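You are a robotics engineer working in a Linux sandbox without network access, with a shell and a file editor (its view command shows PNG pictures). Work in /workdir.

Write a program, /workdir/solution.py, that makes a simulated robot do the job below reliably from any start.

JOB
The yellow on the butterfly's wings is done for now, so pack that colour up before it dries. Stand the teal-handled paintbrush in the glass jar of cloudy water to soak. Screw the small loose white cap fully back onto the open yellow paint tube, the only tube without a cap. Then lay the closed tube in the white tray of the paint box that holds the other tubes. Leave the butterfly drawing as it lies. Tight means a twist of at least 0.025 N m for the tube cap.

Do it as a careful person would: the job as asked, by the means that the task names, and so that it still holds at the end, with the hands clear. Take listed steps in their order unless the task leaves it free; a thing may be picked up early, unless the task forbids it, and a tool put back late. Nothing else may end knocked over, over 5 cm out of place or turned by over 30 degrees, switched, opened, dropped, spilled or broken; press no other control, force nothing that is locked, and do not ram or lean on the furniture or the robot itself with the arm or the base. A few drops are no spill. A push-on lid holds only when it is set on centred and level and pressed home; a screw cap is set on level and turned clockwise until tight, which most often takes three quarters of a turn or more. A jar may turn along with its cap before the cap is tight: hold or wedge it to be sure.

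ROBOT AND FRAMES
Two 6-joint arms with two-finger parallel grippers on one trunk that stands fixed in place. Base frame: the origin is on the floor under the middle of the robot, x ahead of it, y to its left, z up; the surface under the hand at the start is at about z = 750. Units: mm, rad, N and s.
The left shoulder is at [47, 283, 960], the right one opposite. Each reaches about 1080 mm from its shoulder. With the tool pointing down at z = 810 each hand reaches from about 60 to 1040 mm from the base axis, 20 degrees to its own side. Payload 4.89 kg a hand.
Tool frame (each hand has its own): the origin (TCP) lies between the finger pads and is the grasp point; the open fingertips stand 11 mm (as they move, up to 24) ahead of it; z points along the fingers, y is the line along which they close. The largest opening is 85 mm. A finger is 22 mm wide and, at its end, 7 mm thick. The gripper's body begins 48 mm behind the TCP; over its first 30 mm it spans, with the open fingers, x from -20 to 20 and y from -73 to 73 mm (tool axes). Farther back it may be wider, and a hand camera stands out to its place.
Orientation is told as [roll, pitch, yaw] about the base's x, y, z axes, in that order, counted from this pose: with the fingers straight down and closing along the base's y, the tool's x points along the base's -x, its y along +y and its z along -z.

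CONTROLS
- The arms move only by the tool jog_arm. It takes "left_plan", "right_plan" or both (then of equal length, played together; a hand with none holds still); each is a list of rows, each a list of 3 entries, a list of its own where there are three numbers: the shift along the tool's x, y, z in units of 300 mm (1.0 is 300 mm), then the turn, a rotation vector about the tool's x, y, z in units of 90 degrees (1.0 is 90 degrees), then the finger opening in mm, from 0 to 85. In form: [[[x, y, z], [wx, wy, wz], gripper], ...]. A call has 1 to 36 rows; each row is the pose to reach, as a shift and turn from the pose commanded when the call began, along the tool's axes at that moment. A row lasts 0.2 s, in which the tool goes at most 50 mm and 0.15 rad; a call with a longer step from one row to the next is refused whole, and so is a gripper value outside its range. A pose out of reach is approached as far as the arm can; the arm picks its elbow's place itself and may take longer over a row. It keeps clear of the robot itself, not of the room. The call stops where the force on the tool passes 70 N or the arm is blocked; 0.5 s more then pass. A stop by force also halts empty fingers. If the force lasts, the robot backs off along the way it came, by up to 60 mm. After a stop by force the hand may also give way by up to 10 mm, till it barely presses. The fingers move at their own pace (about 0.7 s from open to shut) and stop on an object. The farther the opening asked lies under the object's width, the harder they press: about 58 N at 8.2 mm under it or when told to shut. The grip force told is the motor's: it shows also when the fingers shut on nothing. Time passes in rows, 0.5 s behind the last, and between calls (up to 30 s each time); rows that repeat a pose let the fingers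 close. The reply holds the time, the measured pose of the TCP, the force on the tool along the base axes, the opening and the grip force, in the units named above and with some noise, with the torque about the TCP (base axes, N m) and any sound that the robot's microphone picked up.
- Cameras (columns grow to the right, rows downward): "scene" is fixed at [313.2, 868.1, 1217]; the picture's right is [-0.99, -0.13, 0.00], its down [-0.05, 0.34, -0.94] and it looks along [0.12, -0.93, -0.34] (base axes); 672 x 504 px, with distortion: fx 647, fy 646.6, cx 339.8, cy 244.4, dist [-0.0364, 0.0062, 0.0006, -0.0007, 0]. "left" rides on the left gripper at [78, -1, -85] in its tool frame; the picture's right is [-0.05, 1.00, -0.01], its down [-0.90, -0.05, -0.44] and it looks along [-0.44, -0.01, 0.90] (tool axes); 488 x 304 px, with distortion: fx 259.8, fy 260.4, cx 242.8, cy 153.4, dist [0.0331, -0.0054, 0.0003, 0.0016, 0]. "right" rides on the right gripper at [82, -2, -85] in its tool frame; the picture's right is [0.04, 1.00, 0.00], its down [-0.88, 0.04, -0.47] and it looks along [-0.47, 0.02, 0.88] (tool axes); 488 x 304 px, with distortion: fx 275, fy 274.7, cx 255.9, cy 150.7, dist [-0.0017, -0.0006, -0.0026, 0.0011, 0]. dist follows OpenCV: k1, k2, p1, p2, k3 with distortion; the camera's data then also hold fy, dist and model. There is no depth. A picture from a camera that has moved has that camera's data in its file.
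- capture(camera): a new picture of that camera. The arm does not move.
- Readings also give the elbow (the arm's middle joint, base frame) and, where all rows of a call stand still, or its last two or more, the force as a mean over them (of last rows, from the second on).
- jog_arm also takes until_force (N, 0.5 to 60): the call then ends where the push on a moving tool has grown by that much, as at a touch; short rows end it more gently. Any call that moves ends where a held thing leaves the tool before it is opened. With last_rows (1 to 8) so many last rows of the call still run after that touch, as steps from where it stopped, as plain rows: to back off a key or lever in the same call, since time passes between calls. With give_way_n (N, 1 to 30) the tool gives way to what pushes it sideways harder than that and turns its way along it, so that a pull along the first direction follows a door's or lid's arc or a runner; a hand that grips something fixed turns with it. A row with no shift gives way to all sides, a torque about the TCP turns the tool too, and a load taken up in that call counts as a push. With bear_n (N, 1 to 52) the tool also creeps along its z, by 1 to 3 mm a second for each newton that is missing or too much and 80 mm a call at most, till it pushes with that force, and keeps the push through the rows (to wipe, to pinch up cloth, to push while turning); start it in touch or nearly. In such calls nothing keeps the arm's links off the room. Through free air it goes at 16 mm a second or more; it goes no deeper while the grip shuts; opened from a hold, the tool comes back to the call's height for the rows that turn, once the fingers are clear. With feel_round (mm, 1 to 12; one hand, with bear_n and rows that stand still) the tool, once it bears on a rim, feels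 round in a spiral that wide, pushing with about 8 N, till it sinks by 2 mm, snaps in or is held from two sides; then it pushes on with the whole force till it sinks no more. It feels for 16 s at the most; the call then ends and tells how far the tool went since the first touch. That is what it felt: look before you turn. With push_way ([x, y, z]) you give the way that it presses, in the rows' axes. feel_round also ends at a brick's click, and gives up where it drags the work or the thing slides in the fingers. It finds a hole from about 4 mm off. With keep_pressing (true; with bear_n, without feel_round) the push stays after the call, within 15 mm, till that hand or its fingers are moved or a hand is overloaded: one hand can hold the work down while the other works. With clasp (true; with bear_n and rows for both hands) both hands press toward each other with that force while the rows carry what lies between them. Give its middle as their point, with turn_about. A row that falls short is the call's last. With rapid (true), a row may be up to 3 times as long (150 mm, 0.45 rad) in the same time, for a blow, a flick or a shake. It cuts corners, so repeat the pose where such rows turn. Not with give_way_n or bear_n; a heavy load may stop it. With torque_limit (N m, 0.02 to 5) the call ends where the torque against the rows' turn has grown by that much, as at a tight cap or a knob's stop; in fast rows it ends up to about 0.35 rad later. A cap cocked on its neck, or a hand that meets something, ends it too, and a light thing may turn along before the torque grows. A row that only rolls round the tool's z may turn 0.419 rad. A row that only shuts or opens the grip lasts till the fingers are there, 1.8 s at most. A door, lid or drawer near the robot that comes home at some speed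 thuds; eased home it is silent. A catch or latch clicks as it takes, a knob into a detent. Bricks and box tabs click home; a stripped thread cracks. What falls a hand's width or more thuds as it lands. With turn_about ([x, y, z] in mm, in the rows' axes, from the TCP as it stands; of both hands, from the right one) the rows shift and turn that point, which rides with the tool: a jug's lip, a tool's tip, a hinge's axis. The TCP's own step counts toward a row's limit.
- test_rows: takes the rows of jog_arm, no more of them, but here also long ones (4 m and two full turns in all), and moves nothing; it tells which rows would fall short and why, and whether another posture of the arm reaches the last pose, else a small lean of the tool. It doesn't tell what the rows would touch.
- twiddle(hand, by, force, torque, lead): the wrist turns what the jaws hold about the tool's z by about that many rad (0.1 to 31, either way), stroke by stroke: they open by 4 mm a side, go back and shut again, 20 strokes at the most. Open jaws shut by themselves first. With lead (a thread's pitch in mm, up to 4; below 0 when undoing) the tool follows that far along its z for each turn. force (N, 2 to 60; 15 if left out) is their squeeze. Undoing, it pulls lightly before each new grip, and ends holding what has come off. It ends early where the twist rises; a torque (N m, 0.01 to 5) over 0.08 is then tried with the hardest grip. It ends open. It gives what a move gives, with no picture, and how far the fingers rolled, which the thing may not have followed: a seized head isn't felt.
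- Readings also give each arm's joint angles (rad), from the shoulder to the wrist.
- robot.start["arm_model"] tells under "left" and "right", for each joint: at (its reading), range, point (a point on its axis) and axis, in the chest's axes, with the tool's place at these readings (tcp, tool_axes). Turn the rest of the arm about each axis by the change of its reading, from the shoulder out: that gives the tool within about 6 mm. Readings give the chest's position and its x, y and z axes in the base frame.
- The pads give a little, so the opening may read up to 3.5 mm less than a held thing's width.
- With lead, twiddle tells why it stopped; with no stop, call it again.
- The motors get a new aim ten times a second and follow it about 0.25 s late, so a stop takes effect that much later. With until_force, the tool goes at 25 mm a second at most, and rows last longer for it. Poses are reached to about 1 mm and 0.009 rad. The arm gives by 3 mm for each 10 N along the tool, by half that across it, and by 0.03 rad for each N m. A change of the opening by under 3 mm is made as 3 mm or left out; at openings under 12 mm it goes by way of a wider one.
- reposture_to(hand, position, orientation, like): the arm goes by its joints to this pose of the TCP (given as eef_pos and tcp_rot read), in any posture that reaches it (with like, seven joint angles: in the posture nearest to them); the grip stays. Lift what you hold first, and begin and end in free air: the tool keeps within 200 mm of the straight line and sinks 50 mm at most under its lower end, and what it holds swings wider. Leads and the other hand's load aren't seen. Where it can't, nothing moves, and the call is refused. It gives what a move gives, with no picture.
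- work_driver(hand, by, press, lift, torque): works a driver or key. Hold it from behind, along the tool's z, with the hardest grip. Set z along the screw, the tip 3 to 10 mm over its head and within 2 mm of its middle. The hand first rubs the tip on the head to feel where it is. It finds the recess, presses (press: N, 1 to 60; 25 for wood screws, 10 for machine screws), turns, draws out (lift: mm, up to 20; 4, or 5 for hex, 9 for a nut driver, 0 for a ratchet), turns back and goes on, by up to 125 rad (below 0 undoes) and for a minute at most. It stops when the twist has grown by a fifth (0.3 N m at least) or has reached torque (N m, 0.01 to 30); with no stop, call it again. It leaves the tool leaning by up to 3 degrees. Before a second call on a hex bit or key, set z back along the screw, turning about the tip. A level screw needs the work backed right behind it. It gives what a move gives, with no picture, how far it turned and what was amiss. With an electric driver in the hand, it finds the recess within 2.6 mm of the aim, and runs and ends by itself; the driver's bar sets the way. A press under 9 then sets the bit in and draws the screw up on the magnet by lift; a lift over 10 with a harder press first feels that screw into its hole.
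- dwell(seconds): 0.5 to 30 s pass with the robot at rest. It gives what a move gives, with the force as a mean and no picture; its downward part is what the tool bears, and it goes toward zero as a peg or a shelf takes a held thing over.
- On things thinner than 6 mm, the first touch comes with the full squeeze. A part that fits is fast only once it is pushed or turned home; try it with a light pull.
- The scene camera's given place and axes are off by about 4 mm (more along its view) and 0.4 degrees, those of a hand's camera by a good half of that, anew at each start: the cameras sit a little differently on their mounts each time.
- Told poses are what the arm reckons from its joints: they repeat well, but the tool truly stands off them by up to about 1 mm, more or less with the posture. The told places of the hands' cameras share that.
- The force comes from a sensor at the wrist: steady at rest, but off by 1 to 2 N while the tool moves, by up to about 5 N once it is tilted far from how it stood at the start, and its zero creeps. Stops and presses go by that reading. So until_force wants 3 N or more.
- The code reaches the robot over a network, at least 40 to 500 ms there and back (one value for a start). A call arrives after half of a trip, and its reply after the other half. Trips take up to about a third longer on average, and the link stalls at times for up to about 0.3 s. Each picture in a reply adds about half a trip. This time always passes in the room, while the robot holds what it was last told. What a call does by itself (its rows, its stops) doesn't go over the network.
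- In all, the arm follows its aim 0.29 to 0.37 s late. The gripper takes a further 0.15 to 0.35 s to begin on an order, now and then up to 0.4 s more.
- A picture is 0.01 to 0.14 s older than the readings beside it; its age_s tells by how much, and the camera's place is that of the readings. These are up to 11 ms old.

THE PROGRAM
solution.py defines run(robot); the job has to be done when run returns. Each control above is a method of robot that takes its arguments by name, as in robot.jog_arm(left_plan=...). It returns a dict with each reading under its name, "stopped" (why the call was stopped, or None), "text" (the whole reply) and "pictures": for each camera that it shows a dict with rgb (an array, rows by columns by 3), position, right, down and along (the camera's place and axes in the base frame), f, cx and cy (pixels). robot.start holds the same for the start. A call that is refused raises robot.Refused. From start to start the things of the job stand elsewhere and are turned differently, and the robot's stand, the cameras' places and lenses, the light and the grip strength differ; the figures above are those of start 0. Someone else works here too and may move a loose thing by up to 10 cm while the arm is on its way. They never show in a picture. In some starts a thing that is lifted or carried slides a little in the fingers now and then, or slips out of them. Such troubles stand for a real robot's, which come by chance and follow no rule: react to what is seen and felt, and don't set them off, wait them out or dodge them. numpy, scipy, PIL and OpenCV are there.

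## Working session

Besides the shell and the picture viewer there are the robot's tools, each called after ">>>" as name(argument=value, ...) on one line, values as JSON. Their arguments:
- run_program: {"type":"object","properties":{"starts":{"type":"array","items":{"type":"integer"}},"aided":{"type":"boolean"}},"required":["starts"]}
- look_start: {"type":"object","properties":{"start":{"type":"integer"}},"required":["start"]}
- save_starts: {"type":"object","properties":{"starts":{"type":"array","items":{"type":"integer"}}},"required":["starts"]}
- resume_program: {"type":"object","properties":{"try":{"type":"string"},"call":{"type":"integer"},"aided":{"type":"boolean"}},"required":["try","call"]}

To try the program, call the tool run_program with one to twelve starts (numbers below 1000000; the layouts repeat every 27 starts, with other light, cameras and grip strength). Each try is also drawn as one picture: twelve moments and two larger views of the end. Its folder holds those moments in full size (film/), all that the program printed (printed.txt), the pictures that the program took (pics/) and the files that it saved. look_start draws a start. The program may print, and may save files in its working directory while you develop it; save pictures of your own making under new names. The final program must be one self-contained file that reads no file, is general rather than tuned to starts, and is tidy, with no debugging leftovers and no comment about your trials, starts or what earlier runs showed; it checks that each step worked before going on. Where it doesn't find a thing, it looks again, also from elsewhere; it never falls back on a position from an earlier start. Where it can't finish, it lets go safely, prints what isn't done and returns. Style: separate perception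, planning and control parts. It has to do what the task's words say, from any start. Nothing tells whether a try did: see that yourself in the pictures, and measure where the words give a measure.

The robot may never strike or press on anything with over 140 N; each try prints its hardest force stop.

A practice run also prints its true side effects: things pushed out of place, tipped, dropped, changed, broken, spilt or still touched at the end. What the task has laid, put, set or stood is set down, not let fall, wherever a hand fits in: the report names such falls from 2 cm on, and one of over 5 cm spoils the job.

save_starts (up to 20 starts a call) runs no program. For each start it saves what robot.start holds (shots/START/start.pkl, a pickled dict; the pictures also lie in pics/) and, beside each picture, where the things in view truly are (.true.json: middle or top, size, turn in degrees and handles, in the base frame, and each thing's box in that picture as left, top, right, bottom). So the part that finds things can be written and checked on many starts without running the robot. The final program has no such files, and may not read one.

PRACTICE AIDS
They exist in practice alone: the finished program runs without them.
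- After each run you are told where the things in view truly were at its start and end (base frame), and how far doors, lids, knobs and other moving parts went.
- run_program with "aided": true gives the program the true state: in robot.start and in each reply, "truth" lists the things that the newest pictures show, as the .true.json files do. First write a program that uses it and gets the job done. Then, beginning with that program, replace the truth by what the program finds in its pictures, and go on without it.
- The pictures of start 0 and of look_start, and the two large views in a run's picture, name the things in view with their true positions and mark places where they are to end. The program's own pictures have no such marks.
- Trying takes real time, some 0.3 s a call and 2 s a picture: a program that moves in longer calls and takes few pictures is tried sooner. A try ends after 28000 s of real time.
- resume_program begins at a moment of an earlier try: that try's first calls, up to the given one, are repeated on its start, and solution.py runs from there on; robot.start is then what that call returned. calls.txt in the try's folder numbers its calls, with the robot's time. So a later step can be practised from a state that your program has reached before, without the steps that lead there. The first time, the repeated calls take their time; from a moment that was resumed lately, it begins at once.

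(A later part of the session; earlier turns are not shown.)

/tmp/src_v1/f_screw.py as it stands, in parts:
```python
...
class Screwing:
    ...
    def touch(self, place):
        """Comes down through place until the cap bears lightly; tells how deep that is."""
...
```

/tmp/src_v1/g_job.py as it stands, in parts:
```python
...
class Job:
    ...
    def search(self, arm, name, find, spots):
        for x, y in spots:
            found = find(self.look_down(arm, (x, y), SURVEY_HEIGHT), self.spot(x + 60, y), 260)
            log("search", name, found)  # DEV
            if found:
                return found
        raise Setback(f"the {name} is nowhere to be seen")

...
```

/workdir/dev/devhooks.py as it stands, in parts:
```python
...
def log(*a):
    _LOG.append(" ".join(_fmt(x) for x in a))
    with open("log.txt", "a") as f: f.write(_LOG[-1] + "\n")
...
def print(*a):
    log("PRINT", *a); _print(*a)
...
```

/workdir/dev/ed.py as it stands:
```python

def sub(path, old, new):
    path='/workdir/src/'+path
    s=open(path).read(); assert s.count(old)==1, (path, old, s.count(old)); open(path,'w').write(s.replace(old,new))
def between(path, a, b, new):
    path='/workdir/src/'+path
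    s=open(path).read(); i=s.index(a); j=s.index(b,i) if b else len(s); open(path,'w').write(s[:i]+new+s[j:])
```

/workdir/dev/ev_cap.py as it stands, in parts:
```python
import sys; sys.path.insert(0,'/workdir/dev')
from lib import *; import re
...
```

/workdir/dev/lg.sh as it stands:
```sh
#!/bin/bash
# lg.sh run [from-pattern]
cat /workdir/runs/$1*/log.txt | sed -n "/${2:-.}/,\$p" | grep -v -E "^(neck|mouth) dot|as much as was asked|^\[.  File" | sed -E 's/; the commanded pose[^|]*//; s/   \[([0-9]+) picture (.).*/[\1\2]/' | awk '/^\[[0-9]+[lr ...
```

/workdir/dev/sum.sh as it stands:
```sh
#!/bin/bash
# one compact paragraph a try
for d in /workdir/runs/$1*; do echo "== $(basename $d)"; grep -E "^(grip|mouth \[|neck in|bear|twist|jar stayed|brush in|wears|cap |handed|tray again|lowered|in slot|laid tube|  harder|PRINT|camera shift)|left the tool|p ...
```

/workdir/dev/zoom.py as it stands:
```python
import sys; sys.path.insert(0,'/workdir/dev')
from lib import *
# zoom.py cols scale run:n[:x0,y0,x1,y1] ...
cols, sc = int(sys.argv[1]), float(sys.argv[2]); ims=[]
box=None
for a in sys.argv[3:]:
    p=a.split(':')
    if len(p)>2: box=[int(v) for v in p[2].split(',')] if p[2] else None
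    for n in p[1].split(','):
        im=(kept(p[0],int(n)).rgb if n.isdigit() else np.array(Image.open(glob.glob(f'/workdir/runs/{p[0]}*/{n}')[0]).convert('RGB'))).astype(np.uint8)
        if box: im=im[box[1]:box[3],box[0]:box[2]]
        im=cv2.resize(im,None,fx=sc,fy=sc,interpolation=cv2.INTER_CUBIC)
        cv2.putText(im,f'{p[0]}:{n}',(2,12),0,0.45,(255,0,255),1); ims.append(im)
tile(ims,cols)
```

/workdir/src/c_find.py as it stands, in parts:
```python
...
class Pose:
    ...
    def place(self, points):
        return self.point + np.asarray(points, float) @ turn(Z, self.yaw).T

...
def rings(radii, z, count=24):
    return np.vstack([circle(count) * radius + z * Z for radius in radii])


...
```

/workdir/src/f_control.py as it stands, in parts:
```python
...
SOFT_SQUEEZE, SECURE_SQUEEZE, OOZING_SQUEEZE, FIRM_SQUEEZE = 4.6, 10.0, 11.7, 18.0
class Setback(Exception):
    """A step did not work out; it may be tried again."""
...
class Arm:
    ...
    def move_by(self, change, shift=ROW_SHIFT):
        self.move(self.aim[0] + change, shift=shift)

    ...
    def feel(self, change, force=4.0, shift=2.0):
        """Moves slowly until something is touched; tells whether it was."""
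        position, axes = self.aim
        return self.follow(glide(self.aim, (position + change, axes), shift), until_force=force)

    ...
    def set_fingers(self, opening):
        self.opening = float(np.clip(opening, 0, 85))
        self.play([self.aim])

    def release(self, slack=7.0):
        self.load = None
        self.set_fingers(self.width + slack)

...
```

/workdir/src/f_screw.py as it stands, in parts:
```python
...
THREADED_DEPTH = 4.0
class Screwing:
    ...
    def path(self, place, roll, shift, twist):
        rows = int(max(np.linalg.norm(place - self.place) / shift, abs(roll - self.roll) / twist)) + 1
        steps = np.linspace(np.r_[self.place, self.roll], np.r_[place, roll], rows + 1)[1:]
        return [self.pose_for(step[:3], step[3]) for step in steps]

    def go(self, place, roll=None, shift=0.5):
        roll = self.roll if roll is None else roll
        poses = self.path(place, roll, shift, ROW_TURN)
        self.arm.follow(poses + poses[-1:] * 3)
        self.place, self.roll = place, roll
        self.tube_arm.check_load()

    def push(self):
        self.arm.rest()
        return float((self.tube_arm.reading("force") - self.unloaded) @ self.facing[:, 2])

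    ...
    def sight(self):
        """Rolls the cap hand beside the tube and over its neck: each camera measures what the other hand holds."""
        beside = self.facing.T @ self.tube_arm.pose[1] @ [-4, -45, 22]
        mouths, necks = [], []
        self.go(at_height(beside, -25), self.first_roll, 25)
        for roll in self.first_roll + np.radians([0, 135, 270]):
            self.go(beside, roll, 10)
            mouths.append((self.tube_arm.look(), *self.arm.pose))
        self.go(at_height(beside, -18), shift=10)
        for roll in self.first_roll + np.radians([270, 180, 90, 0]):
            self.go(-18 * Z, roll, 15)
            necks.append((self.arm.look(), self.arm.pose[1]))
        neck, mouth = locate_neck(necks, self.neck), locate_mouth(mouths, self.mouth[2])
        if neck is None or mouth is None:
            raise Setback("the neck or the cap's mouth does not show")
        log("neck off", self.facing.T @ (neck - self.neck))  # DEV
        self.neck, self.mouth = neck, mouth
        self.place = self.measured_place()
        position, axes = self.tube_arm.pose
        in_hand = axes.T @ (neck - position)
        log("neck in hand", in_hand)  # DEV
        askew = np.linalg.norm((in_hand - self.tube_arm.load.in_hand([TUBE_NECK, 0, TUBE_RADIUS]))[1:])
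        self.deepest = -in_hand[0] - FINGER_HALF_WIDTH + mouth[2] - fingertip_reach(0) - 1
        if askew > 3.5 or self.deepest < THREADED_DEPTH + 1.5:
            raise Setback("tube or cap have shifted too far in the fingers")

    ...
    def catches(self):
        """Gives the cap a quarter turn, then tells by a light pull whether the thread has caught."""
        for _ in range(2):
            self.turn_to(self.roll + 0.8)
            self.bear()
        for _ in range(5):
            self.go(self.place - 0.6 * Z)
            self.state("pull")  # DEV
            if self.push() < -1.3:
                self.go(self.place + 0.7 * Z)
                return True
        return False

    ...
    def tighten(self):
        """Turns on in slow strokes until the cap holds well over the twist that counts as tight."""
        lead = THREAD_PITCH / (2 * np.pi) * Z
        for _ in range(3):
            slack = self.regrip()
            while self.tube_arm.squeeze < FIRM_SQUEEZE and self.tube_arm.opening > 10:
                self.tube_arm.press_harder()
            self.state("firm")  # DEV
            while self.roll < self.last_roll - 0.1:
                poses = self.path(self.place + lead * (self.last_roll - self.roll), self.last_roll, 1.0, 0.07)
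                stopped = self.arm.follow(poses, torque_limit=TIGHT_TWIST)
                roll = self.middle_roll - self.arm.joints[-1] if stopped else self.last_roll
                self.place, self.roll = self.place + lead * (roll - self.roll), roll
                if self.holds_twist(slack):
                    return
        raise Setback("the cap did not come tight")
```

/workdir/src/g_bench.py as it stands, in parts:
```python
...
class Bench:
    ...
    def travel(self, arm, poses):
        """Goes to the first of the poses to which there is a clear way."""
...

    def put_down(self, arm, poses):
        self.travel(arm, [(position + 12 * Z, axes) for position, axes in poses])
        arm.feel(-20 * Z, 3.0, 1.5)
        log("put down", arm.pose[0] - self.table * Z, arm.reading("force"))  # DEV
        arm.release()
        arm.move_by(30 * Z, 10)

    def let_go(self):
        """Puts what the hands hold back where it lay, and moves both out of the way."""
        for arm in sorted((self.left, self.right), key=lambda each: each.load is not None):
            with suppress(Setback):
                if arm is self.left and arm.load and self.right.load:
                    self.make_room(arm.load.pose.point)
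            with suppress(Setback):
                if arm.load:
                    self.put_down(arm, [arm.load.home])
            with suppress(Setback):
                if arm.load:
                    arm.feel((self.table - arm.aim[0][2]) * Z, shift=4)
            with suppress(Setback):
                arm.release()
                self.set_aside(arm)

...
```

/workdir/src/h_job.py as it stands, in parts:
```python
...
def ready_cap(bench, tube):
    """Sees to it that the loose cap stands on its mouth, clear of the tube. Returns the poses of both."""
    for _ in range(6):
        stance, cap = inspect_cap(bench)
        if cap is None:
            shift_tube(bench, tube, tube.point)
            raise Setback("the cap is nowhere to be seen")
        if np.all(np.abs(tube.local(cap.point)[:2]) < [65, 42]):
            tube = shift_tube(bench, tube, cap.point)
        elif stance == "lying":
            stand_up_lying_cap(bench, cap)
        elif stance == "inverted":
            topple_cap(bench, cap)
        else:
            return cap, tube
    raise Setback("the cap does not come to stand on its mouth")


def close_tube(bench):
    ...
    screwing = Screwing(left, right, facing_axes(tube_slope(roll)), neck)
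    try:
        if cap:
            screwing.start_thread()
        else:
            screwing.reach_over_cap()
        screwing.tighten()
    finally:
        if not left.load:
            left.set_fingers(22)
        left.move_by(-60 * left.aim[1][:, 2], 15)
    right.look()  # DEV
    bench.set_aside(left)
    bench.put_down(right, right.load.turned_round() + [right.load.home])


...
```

```bash
cd /workdir && dev/sum.sh 031 | cut -c1-900
```

```text
== 031_start28
brush 6.7/78.5;cap upright s=0.00;tube 15.7/6.1;cap 10.4/44.0;m[0.16, 0.02, -0.2];n[-19.58, -0.77, 17.33];b3.4;b3.5;b3.8;harder 11.00 14.30 24.50;T0.065@3.57;tube 15.7/6.1;lowered [-0.26, -0.21, 0.15] 15.70 5.90 [-0.2, 0.2, 0.3] 0.00;laid tube s=0.91;in slot 1.73 0.27 0.02;
== 031_start30
brush 6.8/57.6;cap upright s=0.00;tube 15.5/8.5;cap 10.5/32.5;m[-0.28, 0.61, 2.19];n[-19.31, 0.46, 16.49];b2.1;b2.3;b2.5;harder 11.00 14.30 23.90;T0.091@3.57;[231 t=521.6] row 1 (right hand): LEFT| w 22.00 15.20 f 0.10 1.90;[236 t=530.2] row 1 (right hand): LEFT| w 22.00 14.90 f 0.00 4.20;tube 14.9/5.2;lowered [-0.37, -0.44, -0.26] 14.30 4.00 [-0.3, -0.2, 0.0] 0.07;laid tube s=0.76;in slot 3.27 0.09 -0.03;
== 031_start35
brush 6.7/71.4;cap upright s=0.00;[63 t=123.3] row 1 (right hand): LEFT| w 85.10 18.10 f 0.10 1.00;tube 15.5/4.8;cap 10.0/43.2;m[0.74, 0.07, -0.41];n[-19.69, 0.47, 16.42];b0.3;b1.2;b1.4;m[0.74, -0.09, -0.11];n[-19.42, 1.12, 15.71];b1.0;b1.1;b1.7;m[0.71, -0.04, 0.06];n[-18.57, -0.46, 13.79];b4.3;[270 t=492.1] row 5 (right hand): LEFT| w 10.00 14.40 f 42.70 0.20;harder 11.45 13.30 6.50;[273 t=497.5] row 5 (right hand): LEFT| w 10.00 11.10 f 42.50 0.00;PRINT Setback: the tube was coming loose in the fingers.;harder 8.15 7.80 0.10;[277 t=508.4] row 21 (left hand): the force on the tool passed its limit at 97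 N (the readings are from after the stop)| w 10.40 7.80 f 37.10 0.10;tube 15.2/5.2;harder 11.00 14.10 25.60;T0.054@2.97;T0.102@3.02;tube 15.5/5.2;lowered [0.73, 0.71, 0.26] 15.20 5.10 [0.0, 0.0, 1.3] 0.00;laid tube s=0.66;in slot 1.60 1.93 0.00;
== 031_start36
brush 6.8/51.1;cap upright s=0.00;[68 t=134.9] row 1 (right hand): LEFT| w 85.20 16.80 f 0.10 2.30;tube 15.9/4.7;cap 10.4/29.2;m[0.61, -0.0, 0.26];n[-20.24, -0.91, 17.76];b0.8;b1.2;b1.1;m[0.73, -0.14, 0.15];n[-20.63, -1.23, 19.49];b1.3;b3.8;b4.0;harder 11.45 14.80 17.00;harder 8.15 14.40 33.50;T-0.018@4.39;T0.047@4.44;T0.051@4.49;T0.040@4.54;T0.093@4.59;[312 t=602.7] row 1 (right hand): LEFT| w 22.40 17.20 f 0.20 0.70;tube 15.9/4.8;lowered [-0.31, -0.21, -0.55] 15.90 5.30 [-0.4, 0.1, 0.3] 0.00;laid tube s=0.82;in slot 3.47 1.63 0.02;
== 031_start37
brush 6.8/45.1;cap upright s=0.00;[73 t=139.1] row 1 (right hand): LEFT| w 85.20 16.00 f 0.00 3.10;[74 t=140.4] row 5 (right hand): LEFT| w 85.20 24.00 f 0.10 0.00;[75 t=142.0] row 6 (right hand): LEFT| w 85.20 17.60 f 0.00 0.90;tube 14.8/7.4;cap 10.0/27.1;m[0.01, 0.02, 0.85];n[-19.24, -0.92, 16.02];b2.9;b2.9;b3.1;harder 10.55 14.00 18.40;T0.018@3.55;T0.098@3.60;[234 t=456.4] row 1 (right hand): LEFT| w 22.40 15.60 f 0.10 3.60;tube 14.8/7.0;lowered [-0.95, 0.26, 0.25] 14.80 7.10 [-1.2, -0.5, -0.1] 0.00;laid tube s=0.77;in slot 9.18 2.55 0.04;
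== 031_start38
brush 6.8/69.5;cap upright s=0.00;tube 15.6/5.5;cap 10.4/39.3;m[0.25, 0.09, 0.87];n[-17.93, -0.33, 17.16];b1.4;b4.2;b4.2;harder 11.00 14.40 28.40;T0.080@4.41;[220 t=395.3] row 1 (right hand): LEFT| w 22.00 16.40 f 0.00 3.50;tube 15.9/4.9;lowered [0.83, 0.4, -0.05] 15.90 5.00 [0.4, 0.1, 0.6] 0.00;laid tube s=0.80;in slot 3.50 0.17 -0.02;
== 031_start39
brush 6.4/80.9;cap upright s=0.00;tube 15.6/9.0;cap 10.3/46.6;m[0.5, -0.01, -1.03];n[-18.96, -0.38, 15.75];b2.1;b2.0;b2.1;harder 11.00 14.50 26.70;T0.092@3.62;tube 15.6/5.4;lowered [-0.01, 0.16, -0.05] 15.60 5.90 [0.3, 0.4, -0.3] 0.00;laid tube s=0.78;in slot 2.55 0.56 0.03;
== 031_start40
brush 6.7/17.6;cap upright s=0.00;tube 15.7/4.9;cap 10.2/33.3;m[-0.56, 0.01, 0.61];n[-18.81, 1.58, 17.4];b1.0;b1.4;b1.9;m[-0.68, 0.06, 0.38];n[-18.49, 0.12, 16.48];b4.1;b4.2;b4.9;harder 11.00 14.40 18.50;T0.051@3.58;T0.091@3.63;[297 t=627.8] row 1 (right hand): LEFT| w 22.10 16.60 f 0.00 0.00;tube 14.4/4.8;lowered [0.31, 1.0, 0.45] 14.40 5.10 [0.6, 1.5, 0.7] 0.00;laid tube s=0.80;in slot 2.77 0.48 0.04;
== 031_start41
brush 6.8/53.0;cap upright s=0.00;tube 15.6/5.5;cap 10.3/32.0;m[0.29, 0.05, -0.01];n[-18.58, 0.35, 17.85];b3.8;b4.0;b4.0;harder 10.55 14.40 22.30;T0.041@3.65;T0.117@3.70;tube 15.2/7.1;lowered [0.23, -0.11, -0.25] 15.20 6.90 [0.3, 0.8, 0.4] 0.00;laid tube s=0.80;in slot 2.94 0.35 -0.02;
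== 031_start43
brush 6.8/81.2;cap upright s=0.00;tube 15.6/5.9;cap 10.4/46.4;m[0.19, 0.18, 1.18];n[-18.82, 0.04, 16.2];b3.0;b3.2;b3.3;harder 11.00 14.40 24.70;T0.091@3.63;tube 15.6/5.8;lowered [0.46, 0.34, 0.25] 15.60 6.20 [-0.2, 1.3, 0.1] 0.00;laid tube s=0.80;in slot 3.03 2.03 -0.04;
```

```bash
cd /workdir && dev/lg.sh 031_start35 "^cap up" | grep -v -E "^(turn|pull)" | head -120
```

```text
cap upright <[457.5, -98.5, 754.6] 0.0d s=0.00>
[57r]tube fit 1.26 1.20 0 1.53 0.09
again tube <[446.3, -4.2, 754.6] 2.0d s=1.20>
touch True 754.52 754.55
   [63 t=123.3] stopped in row 1 (right hand): the held thing left the tool| w 85.10 18.10 f 0.10 1.00
  squeeze 15.20 15.90 3.70
  squeeze 14.75 15.50 4.80
grip tube 14.75 15.50 4.80 [0.0, 0.2, 0.9]
[72l]again cap <[456.7, -97.4, 754.5] 0.0d s=0.29>
[74l]again cap <[456.5, -99.9, 754.5] 0.0d s=0.34>
camera shift [-0.61, 1.21, 0.0]
[76l]again cap <[457.2, -98.8, 754.5] 0.0d s=0.37>
touch True 754.63 754.52
grip cap 6.00 10.00 43.20 [0.0, -0.1, -0.2]
[91r][93r][95r][98l][100l][102l][104l]neck [-0.45, 0.53, 0.41] [0.25, 0.12, 0.15] [0.08, -0.16, -0.08, 0.01, -0.04, -0.0, 0.05, 0.14]
mouth [0.74, 0.07, -0.41] [-0.85, 0.29, -0.21] [-0.05, 0.03, -0.01, -0.09, 0.07, 0.05]
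neck off [0.45, 0.29, -0.6]
neck in hand [-19.69, 0.47, 16.42]
bear [0.0, 0.0, 0.9] [-0.4, 0.6, 0.3] RF [-0.3, -0.3, 1.5] T -3 15.50 4.90 10.00 43.30
[130r]turn [0.0, 0.0, 1.1] [0.1, 0.7, 0.5] RF [-0.2, 0.0, 0.7] T 0 15.50 4.70 10.00 43.10
bear [0.0, 0.0, 1.7] [-0.2, 0.3, 1.2] RF [-0.5, -0.4, 2.6] T -8 15.50 4.80 10.00 43.00
bear [0.0, 0.0, 2.3] [0.5, 0.4, 1.4] RF [-0.2, -0.1, 2.3] T -21 15.50 4.90 10.00 43.10
[154r][156r][158r][161l][163l][165l][167l]neck [-0.65, -0.75, 0.15] [-0.08, 0.17, -0.05] [-0.13, -0.11, 0.02, 0.08, -0.05, 0.05, 0.16, -0.01]
mouth [0.74, -0.09, -0.11] [-1.08, 0.35, -0.22] [0.07, -0.02, 0.02, 0.09, -0.07, -0.07]
neck off [0.65, -0.73, 0.21]
neck in hand [-19.42, 1.12, 15.71]
bear [0.0, 0.0, 0.9] [-0.1, -0.5, 1.0] RF [-0.3, -0.0, 2.6] T -12 15.50 4.20 10.00 42.80
[193r]turn [0.0, 0.0, 0.9] [0.0, 0.2, 0.7] RF [-0.4, 0.2, 0.4] T -17 15.50 4.10 10.00 43.00
bear [0.0, 0.0, 1.5] [0.0, 0.6, 1.1] RF [-0.2, -0.1, 2.0] T -12 15.50 4.30 10.00 42.70
bear [0.0, 0.0, 1.7] [-0.3, 0.3, 1.7] RF [0.0, 0.2, 2.5] T -17 15.20 4.00 10.00 43.10
[215r][217r][219r][222l][224l][226l][228l]neck [1.57, -2.08, 0.29] [-0.25, 0.24, -0.14] [-0.01, -0.28, -0.21, -0.05, -0.08, 0.33, 0.32, 0.02]
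mouth [0.71, -0.04, 0.06] [-1.06, 0.25, -0.17] [-0.2, -0.17, 0.08, -0.15, 0.13, 0.34]
neck off [-1.57, -1.99, 0.68]
neck in hand [-18.57, -0.46, 13.79]
bear [0.4, 0.0, 5.1] [0.3, 0.0, 4.3] RF [-0.3, -1.5, 1.2] T -7 15.20 2.60 10.00 42.90
[268r]   [270 t=492.1] stopped in row 5 (right hand): the held thing left the tool| w 10.00 14.40 f 42.70 0.20
  harder 11.45 13.30 6.50
   [273 t=497.5] stopped in row 5 (right hand): the held thing left the tool| w 10.00 11.10 f 42.50 0.00
PRINT Setback: the tube was coming loose in the fingers.
  harder 8.15 7.80 0.10
   [277 t=508.4] stopped in row 21 (left hand): the force on the tool passed its limit at 97 N (the readings are from after the stop)| w 10.40 7.80 f 37.10 0.10
[285r]tube fit 1.00 0.65 0 0.61 1.00
survey tube <[456.1, -108.9, 754.6] 463.1d s=0.65>
[287r]tube fit 0.82 0.70 0 1.49 1.00
close tube <[458.3, -110.2, 754.6] 462.2d s=0.70>
[289r]tube fit 1.00 0.78 0 1.47 1.00
again tube <[456.2, -106.1, 754.6] 463.0d s=0.78>
[291r]tube fit 0.84 0.73 0 1.49 1.00
again tube <[458.0, -109.8, 754.6] 462.0d s=0.73>
camera shift [1.88, 0.36, 0.0]
[293r]tube fit 1.00 0.84 0 1.53 1.00
again tube <[455.4, -107.7, 754.6] 102.9d s=0.84>
touch True 754.33 754.63
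  squeeze 15.20 15.50 1.40
  squeeze 14.75 15.50 3.70
  squeeze 14.30 15.20 5.20
grip tube 14.30 15.20 5.20 [0.2, -0.2, 1.0]
regrip [0.0, 0.0, 4.0] [0.4, -0.3, 3.3] RF [-0.3, 0.1, 0.4] T 1 15.20 4.20 9.60 44.00
  harder 11.00 14.10 25.60
firm [0.0, 0.0, 4.0] [0.4, -0.2, 3.4] RF [0.3, 0.0, 0.1] T -7 14.10 25.60 9.60 44.30
regrip [0.0, 0.0, 5.0] [0.4, -0.0, 4.7] RF [-0.3, 0.3, 0.1] T -34 14.10 24.50 10.00 46.00
firm [0.0, 0.0, 5.0] [0.4, -0.0, 4.7] RF [-0.3, 0.3, 0.1] T -34 14.10 24.50 10.00 46.00
   [348 t=675.8] stopped in row 8 (left hand): the torque grew by the amount asked| w 9.60 14.10 f 45.50 24.30
twist 0.054 at 2.97 [0.0, 0.0, 5.5] [-0.3, -0.2, 5.4] RF [-0.1, 0.5, -0.1] T 27 14.10 25.40 9.60 45.30
twist 0.102 at 3.02 [0.0, 0.0, 5.5] [-0.4, -0.2, 5.3] RF [-0.3, 0.5, -0.3] T 76 14.10 24.70 9.60 45.20
[359r]put down [459.3, -123.3, 23.97] [0.1, 0.1, 1.4]
[366r]tube fit 0.99 0.65 0 0.60 1.00
survey tube <[452.8, -103.7, 754.3] 282.9d s=0.65>
[368r]tube fit 0.84 0.82 30 1.47 0.00
close tube <[453.8, -103.3, 754.3] 285.3d s=0.82>
[370r][372r]survey tray <[853.4, -296.6, 754.3] -0.1d s=0.29>
[374r]close tray <[854.0, -297.5, 754.3] 0.2d s=0.32>
[375r]slot <[895.1, -229.4, 754.3] 0.2d s=0.00>
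[377r]tube fit 1.00 0.88 0 1.44 1.00
again tube <[454.1, -107.1, 754.3] 282.9d s=0.88>
touch True 754.33 754.33
  squeeze 15.20 15.90 2.10
  squeeze 14.75 15.50 4.30
  squeeze 14.30 15.50 5.20
grip tube 14.30 15.50 5.20 [0.0, 0.0, 1.0]
[401r]tray again <[854.2, -298.9, 754.3] 0.2d s=0.87> [0.2, -1.46, 0.0]
lowered [0.73, 0.71, 0.26] 15.20 5.10 [0.0, 0.0, 1.3] 0.00
[407r][411r]tray again <[853.8, -297.6, 754.3] 0.2d s=0.96> [-0.12, -0.09, 0.0]
laid tube <[893.4, -227.5, 754.3] 0.3d s=0.66>
in slot 1.60 1.93 0.00
```

```bash
cd /workdir && python3 dev/zoom.py 3 2 031_start35:130,193,268,359,407:156,110,356,280 031_start35:411:200,130,400,300
```

```text
(no output)
```

View /tmp/a.png

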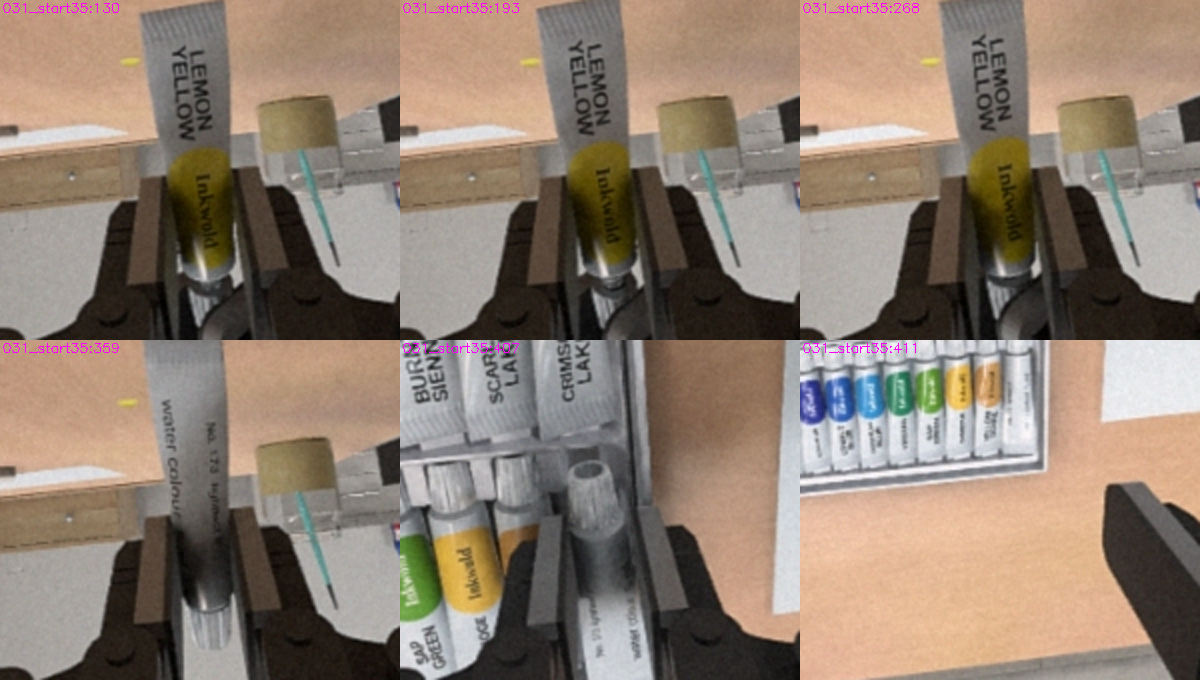

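```bash
cd /workdir && cat dev/pecks.py
```

```text
import re,glob,sys
for f in sorted(glob.glob(f'/workdir/runs/{sys.argv[1]}/log.txt')):
    t=open(f).read()
    for part in t.split('neck in hand')[1:]:
        b=re.findall(r'^bear \[[^]]*\] (\[[^]]*\])',part,re.M)
        if len(b)<3: continue
        b=[eval(x) for x in b]
        print(f.split('/')[-2][1:].replace('_start','/'), b[0][:2], 'FAIL' if len(b)>3 or 'firm' not in part else 'rim>in' if b[2][2]-b[0][2]>1.8 else 'in', end='; ')
```

```bash
cd /workdir
python3 dev/pecks.py '0[23][0-9]*' | tr ';' '\n' | grep -E "^ ?(2[6-9]|3)" | sed 's/^ //' | awk '{print $NF, $0}' | sort | cut -d' ' -f2- | sed 's/, /,/' | tr '\n' ';'; echo; dev/lg.sh 031_start36 "neck in hand" | grep -E "^(bear|turn|pull|neck in|\[.*turn)" | head -24 | cut -c1-110;  dev/lg.sh 031_start40 "neck in hand" | grep -E "^(bear|turn|pull|neck in|\[.*turn)" | head -14 | cut -c1-110
```

```text
28/4 [-0.5,0.6] FAIL;30/9 [0.6,0.1] FAIL;31/35 [-0.1,-0.5] FAIL;31/35 [-0.4,0.6] FAIL;31/36 [-0.5,-0.7] FAIL;31/40 [-0.2,-1.0] FAIL;26/11 [0.4,-0.3] in;26/27 [-0.3,-0.3] in;26/31 [-0.1,0.8] in;26/32 [0.1,0.5] in;26/33 [-0.2,0.2] in;26/34 [0.6,0.4] in;26/42 [0.2,0.0] in;27/1 [0.3,0.2] in;27/2 [0.2,0.1] in;27/4 [-0.0,0.6] in;27/6 [-0.1,-0.1] in;28/0 [-0.0,0.0] in;28/2 [0.3,0.2] in;28/4 [-0.6,-0.3] in;28/6 [-0.3,0.7] in;29/1 [0.0,0.0] in;29/12 [0.4,0.3] in;29/13 [0.3,0.1] in;29/3 [0.8,0.0] in;30/1 [0.0,0.3] in;30/12 [0.3,-0.4] in;30/9 [-0.1,-0.0] in;31/28 [0.1,-0.3] in;31/30 [-0.1,0.5] in;31/37 [0.3,0.7] in;31/39 [-0.0,-0.3] in;31/40 [0.5,-0.3] in;31/41 [0.3,-0.4] in;31/43 [0.7,0.3] in;26/29 [-0.2,-0.7] rim>in;31/36 [0.8,-0.3] rim>in;31/38 [-0.4,0.5] rim>in;
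neck in hand [-20.24, -0.91, 17.76]
bear [0.0, 0.0, 1.5] [-0.5, -0.7, 0.8] RF [0.3, -0.1, 1.4] T -9 15.90 4.10 10.00 27.40
[140r]turn [0.0, 0.0, 1.8] [-0.4, -0.2, 1.2] RF [-0.4, -0.0, 2.4] T 4 15.90 4.50 10.00 27.60
bear [0.0, 0.0, 1.8] [-0.4, -0.2, 1.2] RF [-0.4, 0.0, 2.5] T 8 15.90 3.70 10.00 28.00
turn [0.0, 0.0, 1.8] [-0.4, -0.3, 0.8] RF [-0.2, 0.1, 1.1] T -4 15.90 4.40 10.00 28.60
bear [0.0, 0.0, 2.4] [-0.4, 0.1, 1.1] RF [-0.2, -0.3, 1.9] T 0 15.90 3.90 10.00 27.80
pull [0.0, 0.0, 1.8] [-0.4, 0.1, 1.1] RF [-0.2, -0.0, 2.4] T -4 15.90 4.60 10.00 27.40
pull [0.0, 0.0, 1.2] [-0.4, 0.1, 0.8] RF [-0.1, 0.1, 0.8] T -4 15.90 3.60 10.00 27.70
pull [0.0, 0.0, 0.6] [-0.6, -0.6, -0.2] RF [0.1, 0.2, 0.2] T -22 15.90 4.70 10.00 27.00
pull [0.0, 0.0, -0.0] [-0.6, -0.6, -0.2] RF [0.0, 0.2, -0.1] T -13 15.90 4.10 10.00 28.50
pull [0.0, 0.0, -0.6] [-1.0, -0.4, -1.5] RF [0.0, -0.0, 0.1] T -13 15.90 4.10 10.00 27.70
neck in hand [-20.63, -1.23, 19.49]
bear [0.0, 0.0, 2.1] [0.8, -0.3, 1.3] RF [-0.5, -0.1, 1.7] T 9 15.90 3.80 10.00 27.60
[205r]turn [0.0, 0.0, 2.3] [0.8, -0.6, 1.1] RF [-0.8, 0.5, 0.8] T -22 15.90 3.90 10.00 27.30
bear [0.0, 0.0, 4.7] [0.3, -0.1, 3.8] RF [-0.6, 1.0, 1.5] T -8 15.90 4.10 10.00 27.60
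turn [0.0, 0.0, 4.9] [0.3, -0.6, 3.7] RF [0.0, 0.8, -0.2] T 4 15.90 4.40 10.00 27.60
bear [0.0, 0.0, 5.5] [0.2, -0.2, 4.0] RF [0.1, 1.7, 1.3] T 0 15.90 3.70 10.00 27.30
pull [0.0, 0.0, 4.9] [0.2, -0.2, 4.0] RF [-0.4, 1.5, 1.4] T 0 15.90 4.30 10.00 27.60
pull [0.0, 0.0, 4.3] [0.2, -0.3, 3.7] RF [-0.4, 1.0, 0.5] T 0 15.90 4.00 10.00 27.40
pull [0.0, 0.0, 3.7] [0.3, -0.3, 3.5] RF [-0.4, 0.5, 0.1] T -9 15.90 4.30 10.00 27.40
pull [0.0, 0.0, 3.1] [0.2, -0.7, 3.2] RF [-0.1, 0.2, -1.8] T -13 15.90 4.10 9.60 27.50
turn [0.0, 0.0, 4.4] [0.4, -0.5, 3.6] RF [-0.1, 0.9, -0.5] T -13 15.90 4.20 9.60 28.10
turn [0.0, 0.0, 4.9] [0.4, -0.1, 4.0] RF [-1.0, 1.6, 1.8] T -13 15.90 3.60 9.60 27.20
turn [0.0, 0.0, 5.2] [0.2, -0.4, 3.9] RF [-0.6, 1.1, 0.4] T -26 15.90 4.10 9.60 27.40
neck in hand [-18.81, 1.58, 17.4]
bear [0.0, 0.0, 1.5] [-0.2, -1.0, 1.0] RF [0.4, -0.4, 1.3] T -31 15.70 4.50 10.20 32.80
[137r]turn [0.0, 0.0, 1.9] [-0.3, -0.5, 1.4] RF [0.6, 0.0, 1.8] T -17 15.70 4.40 10.20 32.90
bear [0.0, 0.0, 1.9] [-0.3, -0.5, 1.4] RF [0.6, -0.1, 1.6] T -31 15.70 4.60 10.20 33.20
turn [0.0, 0.0, 2.0] [-0.5, -1.0, 1.9] RF [0.6, 0.1, 2.2] T -40 15.70 4.70 10.20 32.60
bear [0.0, 0.0, 2.0] [-0.5, -1.0, 1.9] RF [0.2, -0.1, 1.7] T -35 15.70 4.60 10.20 32.60
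pull [0.0, 0.0, 1.4] [-0.5, -1.0, 1.4] RF [0.2, -0.1, 0.3] T -40 15.70 4.50 10.20 33.10
pull [0.0, 0.0, 0.8] [-0.5, -1.0, 1.3] RF [0.6, -0.0, -0.5] T -40 15.70 4.30 10.20 33.00
pull [0.0, 0.0, 0.2] [-0.2, -0.8, 0.4] RF [0.5, 0.1, -1.1] T -31 15.70 4.50 10.20 32.40
pull [0.0, 0.0, -0.4] [-0.2, -0.8, 0.4] RF [0.7, -0.0, -1.3] T -35 15.70 4.50 10.20 33.00
pull [0.0, 0.0, -1.0] [-0.3, -1.1, -0.6] RF [0.5, 0.1, -1.1] T -44 15.70 4.60 10.20 32.80
neck in hand [-18.49, 0.12, 16.48]
bear [0.0, 0.0, 4.5] [0.5, -0.3, 4.1] RF [-0.3, -1.2, 1.8] T -22 15.70 5.00 10.20 33.40
[208r]turn [0.0, 0.0, 4.7] [0.2, -0.4, 4.1] RF [-0.2, -1.3, 1.0] T -4 15.70 5.30 10.20 32.60
```

```bash
cd /workdir && python3 - <<'EOF'
import re,glob
for f in sorted(glob.glob('/workdir/runs/0[23]*/log.txt')):
    if f.split('/')[-2]<'025': continue
    t=open(f).read()
    for part in t.split('neck in hand')[1:]:
        p=[float(x) for x in re.findall(r'^pull .*RF \[[^]]*, ([-0-9.]+)\]',part,re.M)]
        rg=re.findall(r'^regrip .*RF \[[^]]*, ([-0-9.]+)\]',part,re.M)
        if p: print(f.split('/')[-2][1:].replace('_start','/'), 'ok' if 'firm' in part else 'FAIL', str(p[-3:]).replace(' ',''), end='; ')
EOF
sed -n '108,160p' runs/031_start40/trace.txt | sed -E 's/.* R \[[^]]*\] F/F/' | tr '\n' ' ' | sed 's/, /,/g'
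```

```text
25/11 FAIL [0.3,-0.4,0.3]; 25/11 ok [0.9,-0.9,-2.9]; 25/14 ok [1.4,-1.1,-2.4]; 25/15 ok [0.1,0.2,-2.0]; 25/16 ok [1.7,-0.5,-2.1]; 25/3 ok [1.0,0.6,-1.6]; 25/9 FAIL [0.5,-0.3,-0.2]; 25/9 ok [0.5,-1.6,-2.3]; 26/11 ok [1.7,0.1,-2.1]; 26/27 ok [0.9,0.2,-2.1]; 26/29 ok [1.1,-1.1,-1.3]; 26/31 ok [0.5,-0.7,-2.3]; 26/32 ok [-0.1,0.2,-2.3]; 26/33 ok [-1.0,-1.1,-2.7]; 26/34 ok [0.8,-1.5,-1.8]; 26/42 ok [0.6,-0.0,-1.8]; 27/1 ok [1.3,0.7,-1.5]; 27/2 ok [-1.3,-1.2,-3.0]; 27/4 ok [0.9,-0.9,-2.4]; 27/6 ok [0.8,0.1,-2.4]; 28/0 ok [0.0,-0.3,-2.2]; 28/2 ok [0.3,0.1,-1.9]; 28/4 FAIL [0.0,-0.1,0.0]; 28/4 ok [0.4,0.5,-1.6]; 28/6 ok [0.6,-1.2,-2.7]; 29/1 ok [-0.2,0.4,-2.1]; 29/12 ok [1.9,0.8,-1.3]; 29/13 ok [0.3,-1.7,-3.4]; 29/3 ok [0.6,0.2,-1.2]; 30/1 ok [1.2,0.7,-1.5]; 30/12 ok [0.4,-0.6,-2.5]; 30/9 FAIL [0.1,0.5,0.6]; 30/9 ok [0.7,0.2,-1.6]; 31/28 ok [0.6,0.1,-2.2]; 31/30 ok [0.5,0.6,-1.6]; 31/35 FAIL [-0.3,-0.4,-0.7]; 31/35 FAIL [0.1,-0.4,-0.2]; 31/36 FAIL [0.2,-0.1,0.1]; 31/36 ok [0.5,0.1,-1.8]; 31/37 ok [1.3,0.5,-1.2]; 31/38 ok [0.6,0.6,-1.7]; 31/39 ok [1.3,-1.1,-2.0]; 31/40 FAIL [-1.1,-1.3,-1.1]; 31/40 ok [-1.0,-1.3,-2.2]; 31/41 ok [0.9,0.4,-2.6]; 31/43 ok [0.2,0.4,-2.2]; F[-0.1,0.8,-1.6] w15.7 g4.5  F[-0.3,0.8,-2.1] w15.7 g4.7  F[0.1,0.8,-1.6] w15.7 g4.6  F[0.1,1.5,-0.3] w15.7 g4.5  F[0.1,1.7,-0.3] w15.7 g4.0  F[-0.3,1.9,0.4] w15.7 g4.3  F[-0.2,1.9,0.3] w15.7 g4.3  F[-0.2,2.3,0.8] w15.7 g4.5  F[-0.1,2.1,0.8] w15.7 g4.5  F[-0.4,2.3,1.1] w15.7 g4.5  F[-0.1,1.8,1.1] w15.7 g4.5  F[-0.2,2.3,0.8] w15.7 g4.6  F[-0.2,2.1,0.9] w15.7 g3.9  F[-0.5,2.2,0.7] w15.7 g4.1  F[-0.1,2.0,0.9] w15.7 g4.3  F[-0.2,2.2,1.1] w15.7 g3.7  F[-0.4,2.0,0.8] w15.7 g4.3  F[-0.4,2.3,0.5] w15.7 g4.2  F[-0.5,2.1,0.6] w15.7 g4.6  F[-0.2,2.3,0.8] w15.7 g4.4  F[0.2,2.0,0.7] w15.7 g3.9  F[0.0,2.0,1.2] w15.7 g4.0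  F[-0.4,2.4,0.8] w15.7 g4.6  F[-0.1,1.9,0.8] w15.7 g4.4  F[-0.2,2.0,0.8] w15.7 g4.3  F[-0.3,2.5,0.7] w15.7 g4.4  F[-0.3,2.4,1.1] w15.7 g4.3  F[-0.5,2.6,0.7] w15.7 g4.0  F[-0.3,2.5,0.5] w15.7 g4.5  F[0.0,2.1,0.5] w15.7 g3.7  F[-0.4,2.6,0.0] w15.7 g4.2  F[-0.4,2.2,1.0] w15.7 g4.5  F[0.1,2.3,0.7] w15.7 g4.3  F[-0.5,2.6,0.4] w15.7 g4.3  F[-0.1,2.3,0.8] w15.7 g4.2  F[-0.2,2.5,0.8] w15.7 g4.4  F[-0.7,2.4,0.9] w15.7 g4.2  F[-0.6,2.2,0.8] w15.7 g4.5  F[-0.4,2.2,0.4] w15.7 g4.3  F[-0.3,2.3,0.7] w15.7 g3.7  F[-0.7,2.5,0.8] w15.7 g4.2  F[-0.5,2.0,0.5] w15.7 g4.3  F[-0.4,2.4,0.8] w15.7 g4.9  F[-0.4,2.1,0.5] w15.7 g4.9  F[-0.3,2.2,0.3] w15.7 g3.9  F[-0.4,2.2,0.8] w15.7 g4.3  F[-0.5,2.0,0.4] w15.7 g4.2  F[-0.3,2.3,0.2] w15.7 g4.3  F[-0.4,2.1,0.3] w15.7 g4.2  F[-0.8,2.2,0.4] w15.7 g4.6  F[-0.6,3.0,0.1] w15.7 g4.5  F[-0.3,2.6,0.5] w15.7 g4.6  F[-0.7,2.7,0.3] w15.7 g4.2  
```

```bash
cd /workdir && awk '$1>=110 && $1<=200' runs/031_start40/trace.txt | python3 -c "
import sys,re,numpy as np
z=np.array([0,-np.sin(np.radians(27)),-np.cos(np.radians(27))])
for l in sys.stdin:
    F=np.array(eval(re.search(r' R \[[^]]*\] F(\[[^]]*\])',l)[1])); print(l.split()[0],round(F@z,1),end='; ',sep=':')"
```

```text
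110:-1.3; 111:-1.1; 112:-1.4; 113:-1.0; 114:-0.7; 115:-0.6; 116:-0.8; 117:-0.7; 118:-1.0; 119:-1.3; 120:-1.3; 121:-1.2; 122:-0.7; 123:-1.5; 124:-1.4; 125:-1.1; 126:-1.2; 127:-1.2; 128:-1.7; 129:-1.0; 130:-1.4; 131:-1.5; 132:-1.1; 133:-1.2; 134:-1.1; 135:0.5; 136:0.6; 138:0.3; 139:1.1; 140:0.9; 141:1.1; 142:1.5; 143:1.1; 144:-0.4; 145:-0.5; 146:-1.2; 147:-1.1; 148:-1.8; 149:-1.7; 150:-2.0; 151:-1.8; 152:-1.8; 153:-1.8; 154:-1.6; 155:-1.7; 156:-2.0; 158:-1.6; 160:-1.5; 162:-1.5; 163:-1.8; 165:-1.5; 167:-2.0; 169:-1.8; 171:-1.6; 172:-1.6; 173:-1.8; 174:-2.1; 175:-1.8; 176:-1.6; 177:-1.4; 178:-1.2; 179:-1.9; 180:-1.7; 181:-1.5; 182:-1.8; 183:-1.8; 184:-1.9; 185:-1.7; 186:-1.4; 187:-1.7; 188:-1.8; 189:-1.4; 190:-1.8; 191:-1.4; 192:-1.3; 193:-1.7; 194:-1.3; 195:-1.2; 196:-1.2; 197:-1.4; 198:-1.5; 199:-1.6; 200:-1.5; 
```

```bash
cd /workdir && cat > /tmp/e.py <<'EOF'
import sys; sys.path.insert(0,'/workdir/dev')
from ed import *
sub('f_screw.py','''        for _ in range(5):
            self.go(self.place - 0.6 * Z)
''','''        for _ in range(6):
            self.go(self.place - 0.6 * Z)
''')
sub('f_screw.py','''            if self.push() < -1.3:
''','''            if self.push() < -1.8:
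''')
sub('f_screw.py','''        if askew > 3.5 or self.deepest < THREADED_DEPTH + 1.5:
''','''        if askew > 3.5 or self.deepest < THREADED_DEPTH + 1.5 or self.tube_arm.squeeze < 0.65 * SOFT_SQUEEZE:
''')
sub('f_screw.py','''        raise Setback("the cap did not come tight")
''','''        raise Setback("the cap did not come tight")

    def withdraw(self):
        """Draws the cap hand back. It leaves the cap only on a tube that the other hand still holds."""
        if self.tube_arm.load and (self.place[2] > THREADED_DEPTH / 2 or not self.arm.load):
            self.arm.release(12)
        self.arm.move_by(-60 * self.facing[:, 2], 15)
''')
sub('h_job.py','''        if not left.load:
            left.set_fingers(22)
        left.move_by(-60 * left.aim[1][:, 2], 15)
''','''        screwing.withdraw()
''')
sub('g_bench.py','''    def put_down(self, arm, poses):
        self.travel(arm, [(position + 12 * Z, axes) for position, axes in poses])
        arm.feel(-20 * Z, 3.0, 1.5)
''','''    def put_down(self, arm, poses, height=12):
        """Feels its way down from that height over the first of the poses in reach, and opens at the touch."""
        self.travel(arm, [(position + height * Z, axes) for position, axes in poses])
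        arm.feel(-(height + 8) * Z, 3.0, 1.5)
''')
sub('g_bench.py','''key=lambda each: each.load is not None):''','''key=lambda each: each.holding):''')
sub('g_bench.py','''                    self.put_down(arm, [arm.load.home])
            with suppress(Setback):
                if arm.load:
''','''                    self.put_down(arm, [arm.load.home], 95)
            with suppress(Setback):
                if arm.holding:
''')
EOF
python3 /tmp/e.py; sed -n '/def put_down/,$p' src/g_bench.py
```

```text
    def put_down(self, arm, poses, height=12):
        """Feels its way down from that height over the first of the poses in reach, and opens at the touch."""
        self.travel(arm, [(position + height * Z, axes) for position, axes in poses])
        arm.feel(-(height + 8) * Z, 3.0, 1.5)
        log("put down", arm.pose[0] - self.table * Z, arm.reading("force"))  # DEV
        arm.release()
        arm.move_by(30 * Z, 10)

    def let_go(self):
        """Puts what the hands hold back where it lay, and moves both out of the way."""
        for arm in sorted((self.left, self.right), key=lambda each: each.holding):
            with suppress(Setback):
                if arm is self.left and arm.load and self.right.load:
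                    self.make_room(arm.load.pose.point)
            with suppress(Setback):
                if arm.load:
                    self.put_down(arm, [arm.load.home], 95)
            with suppress(Setback):
                if arm.holding:
                    arm.feel((self.table - arm.aim[0][2]) * Z, shift=4)
            with suppress(Setback):
                arm.release()
                self.set_aside(arm)

    def make_room(self, point):
        """Keeps the right hand low with its load, and clear of a point that the left hand has to reach."""
        self.travel(self.right, [(self.spot(450, min(point[1] - 190, -250), 75), tool_axes(np.pi / 2))])
```

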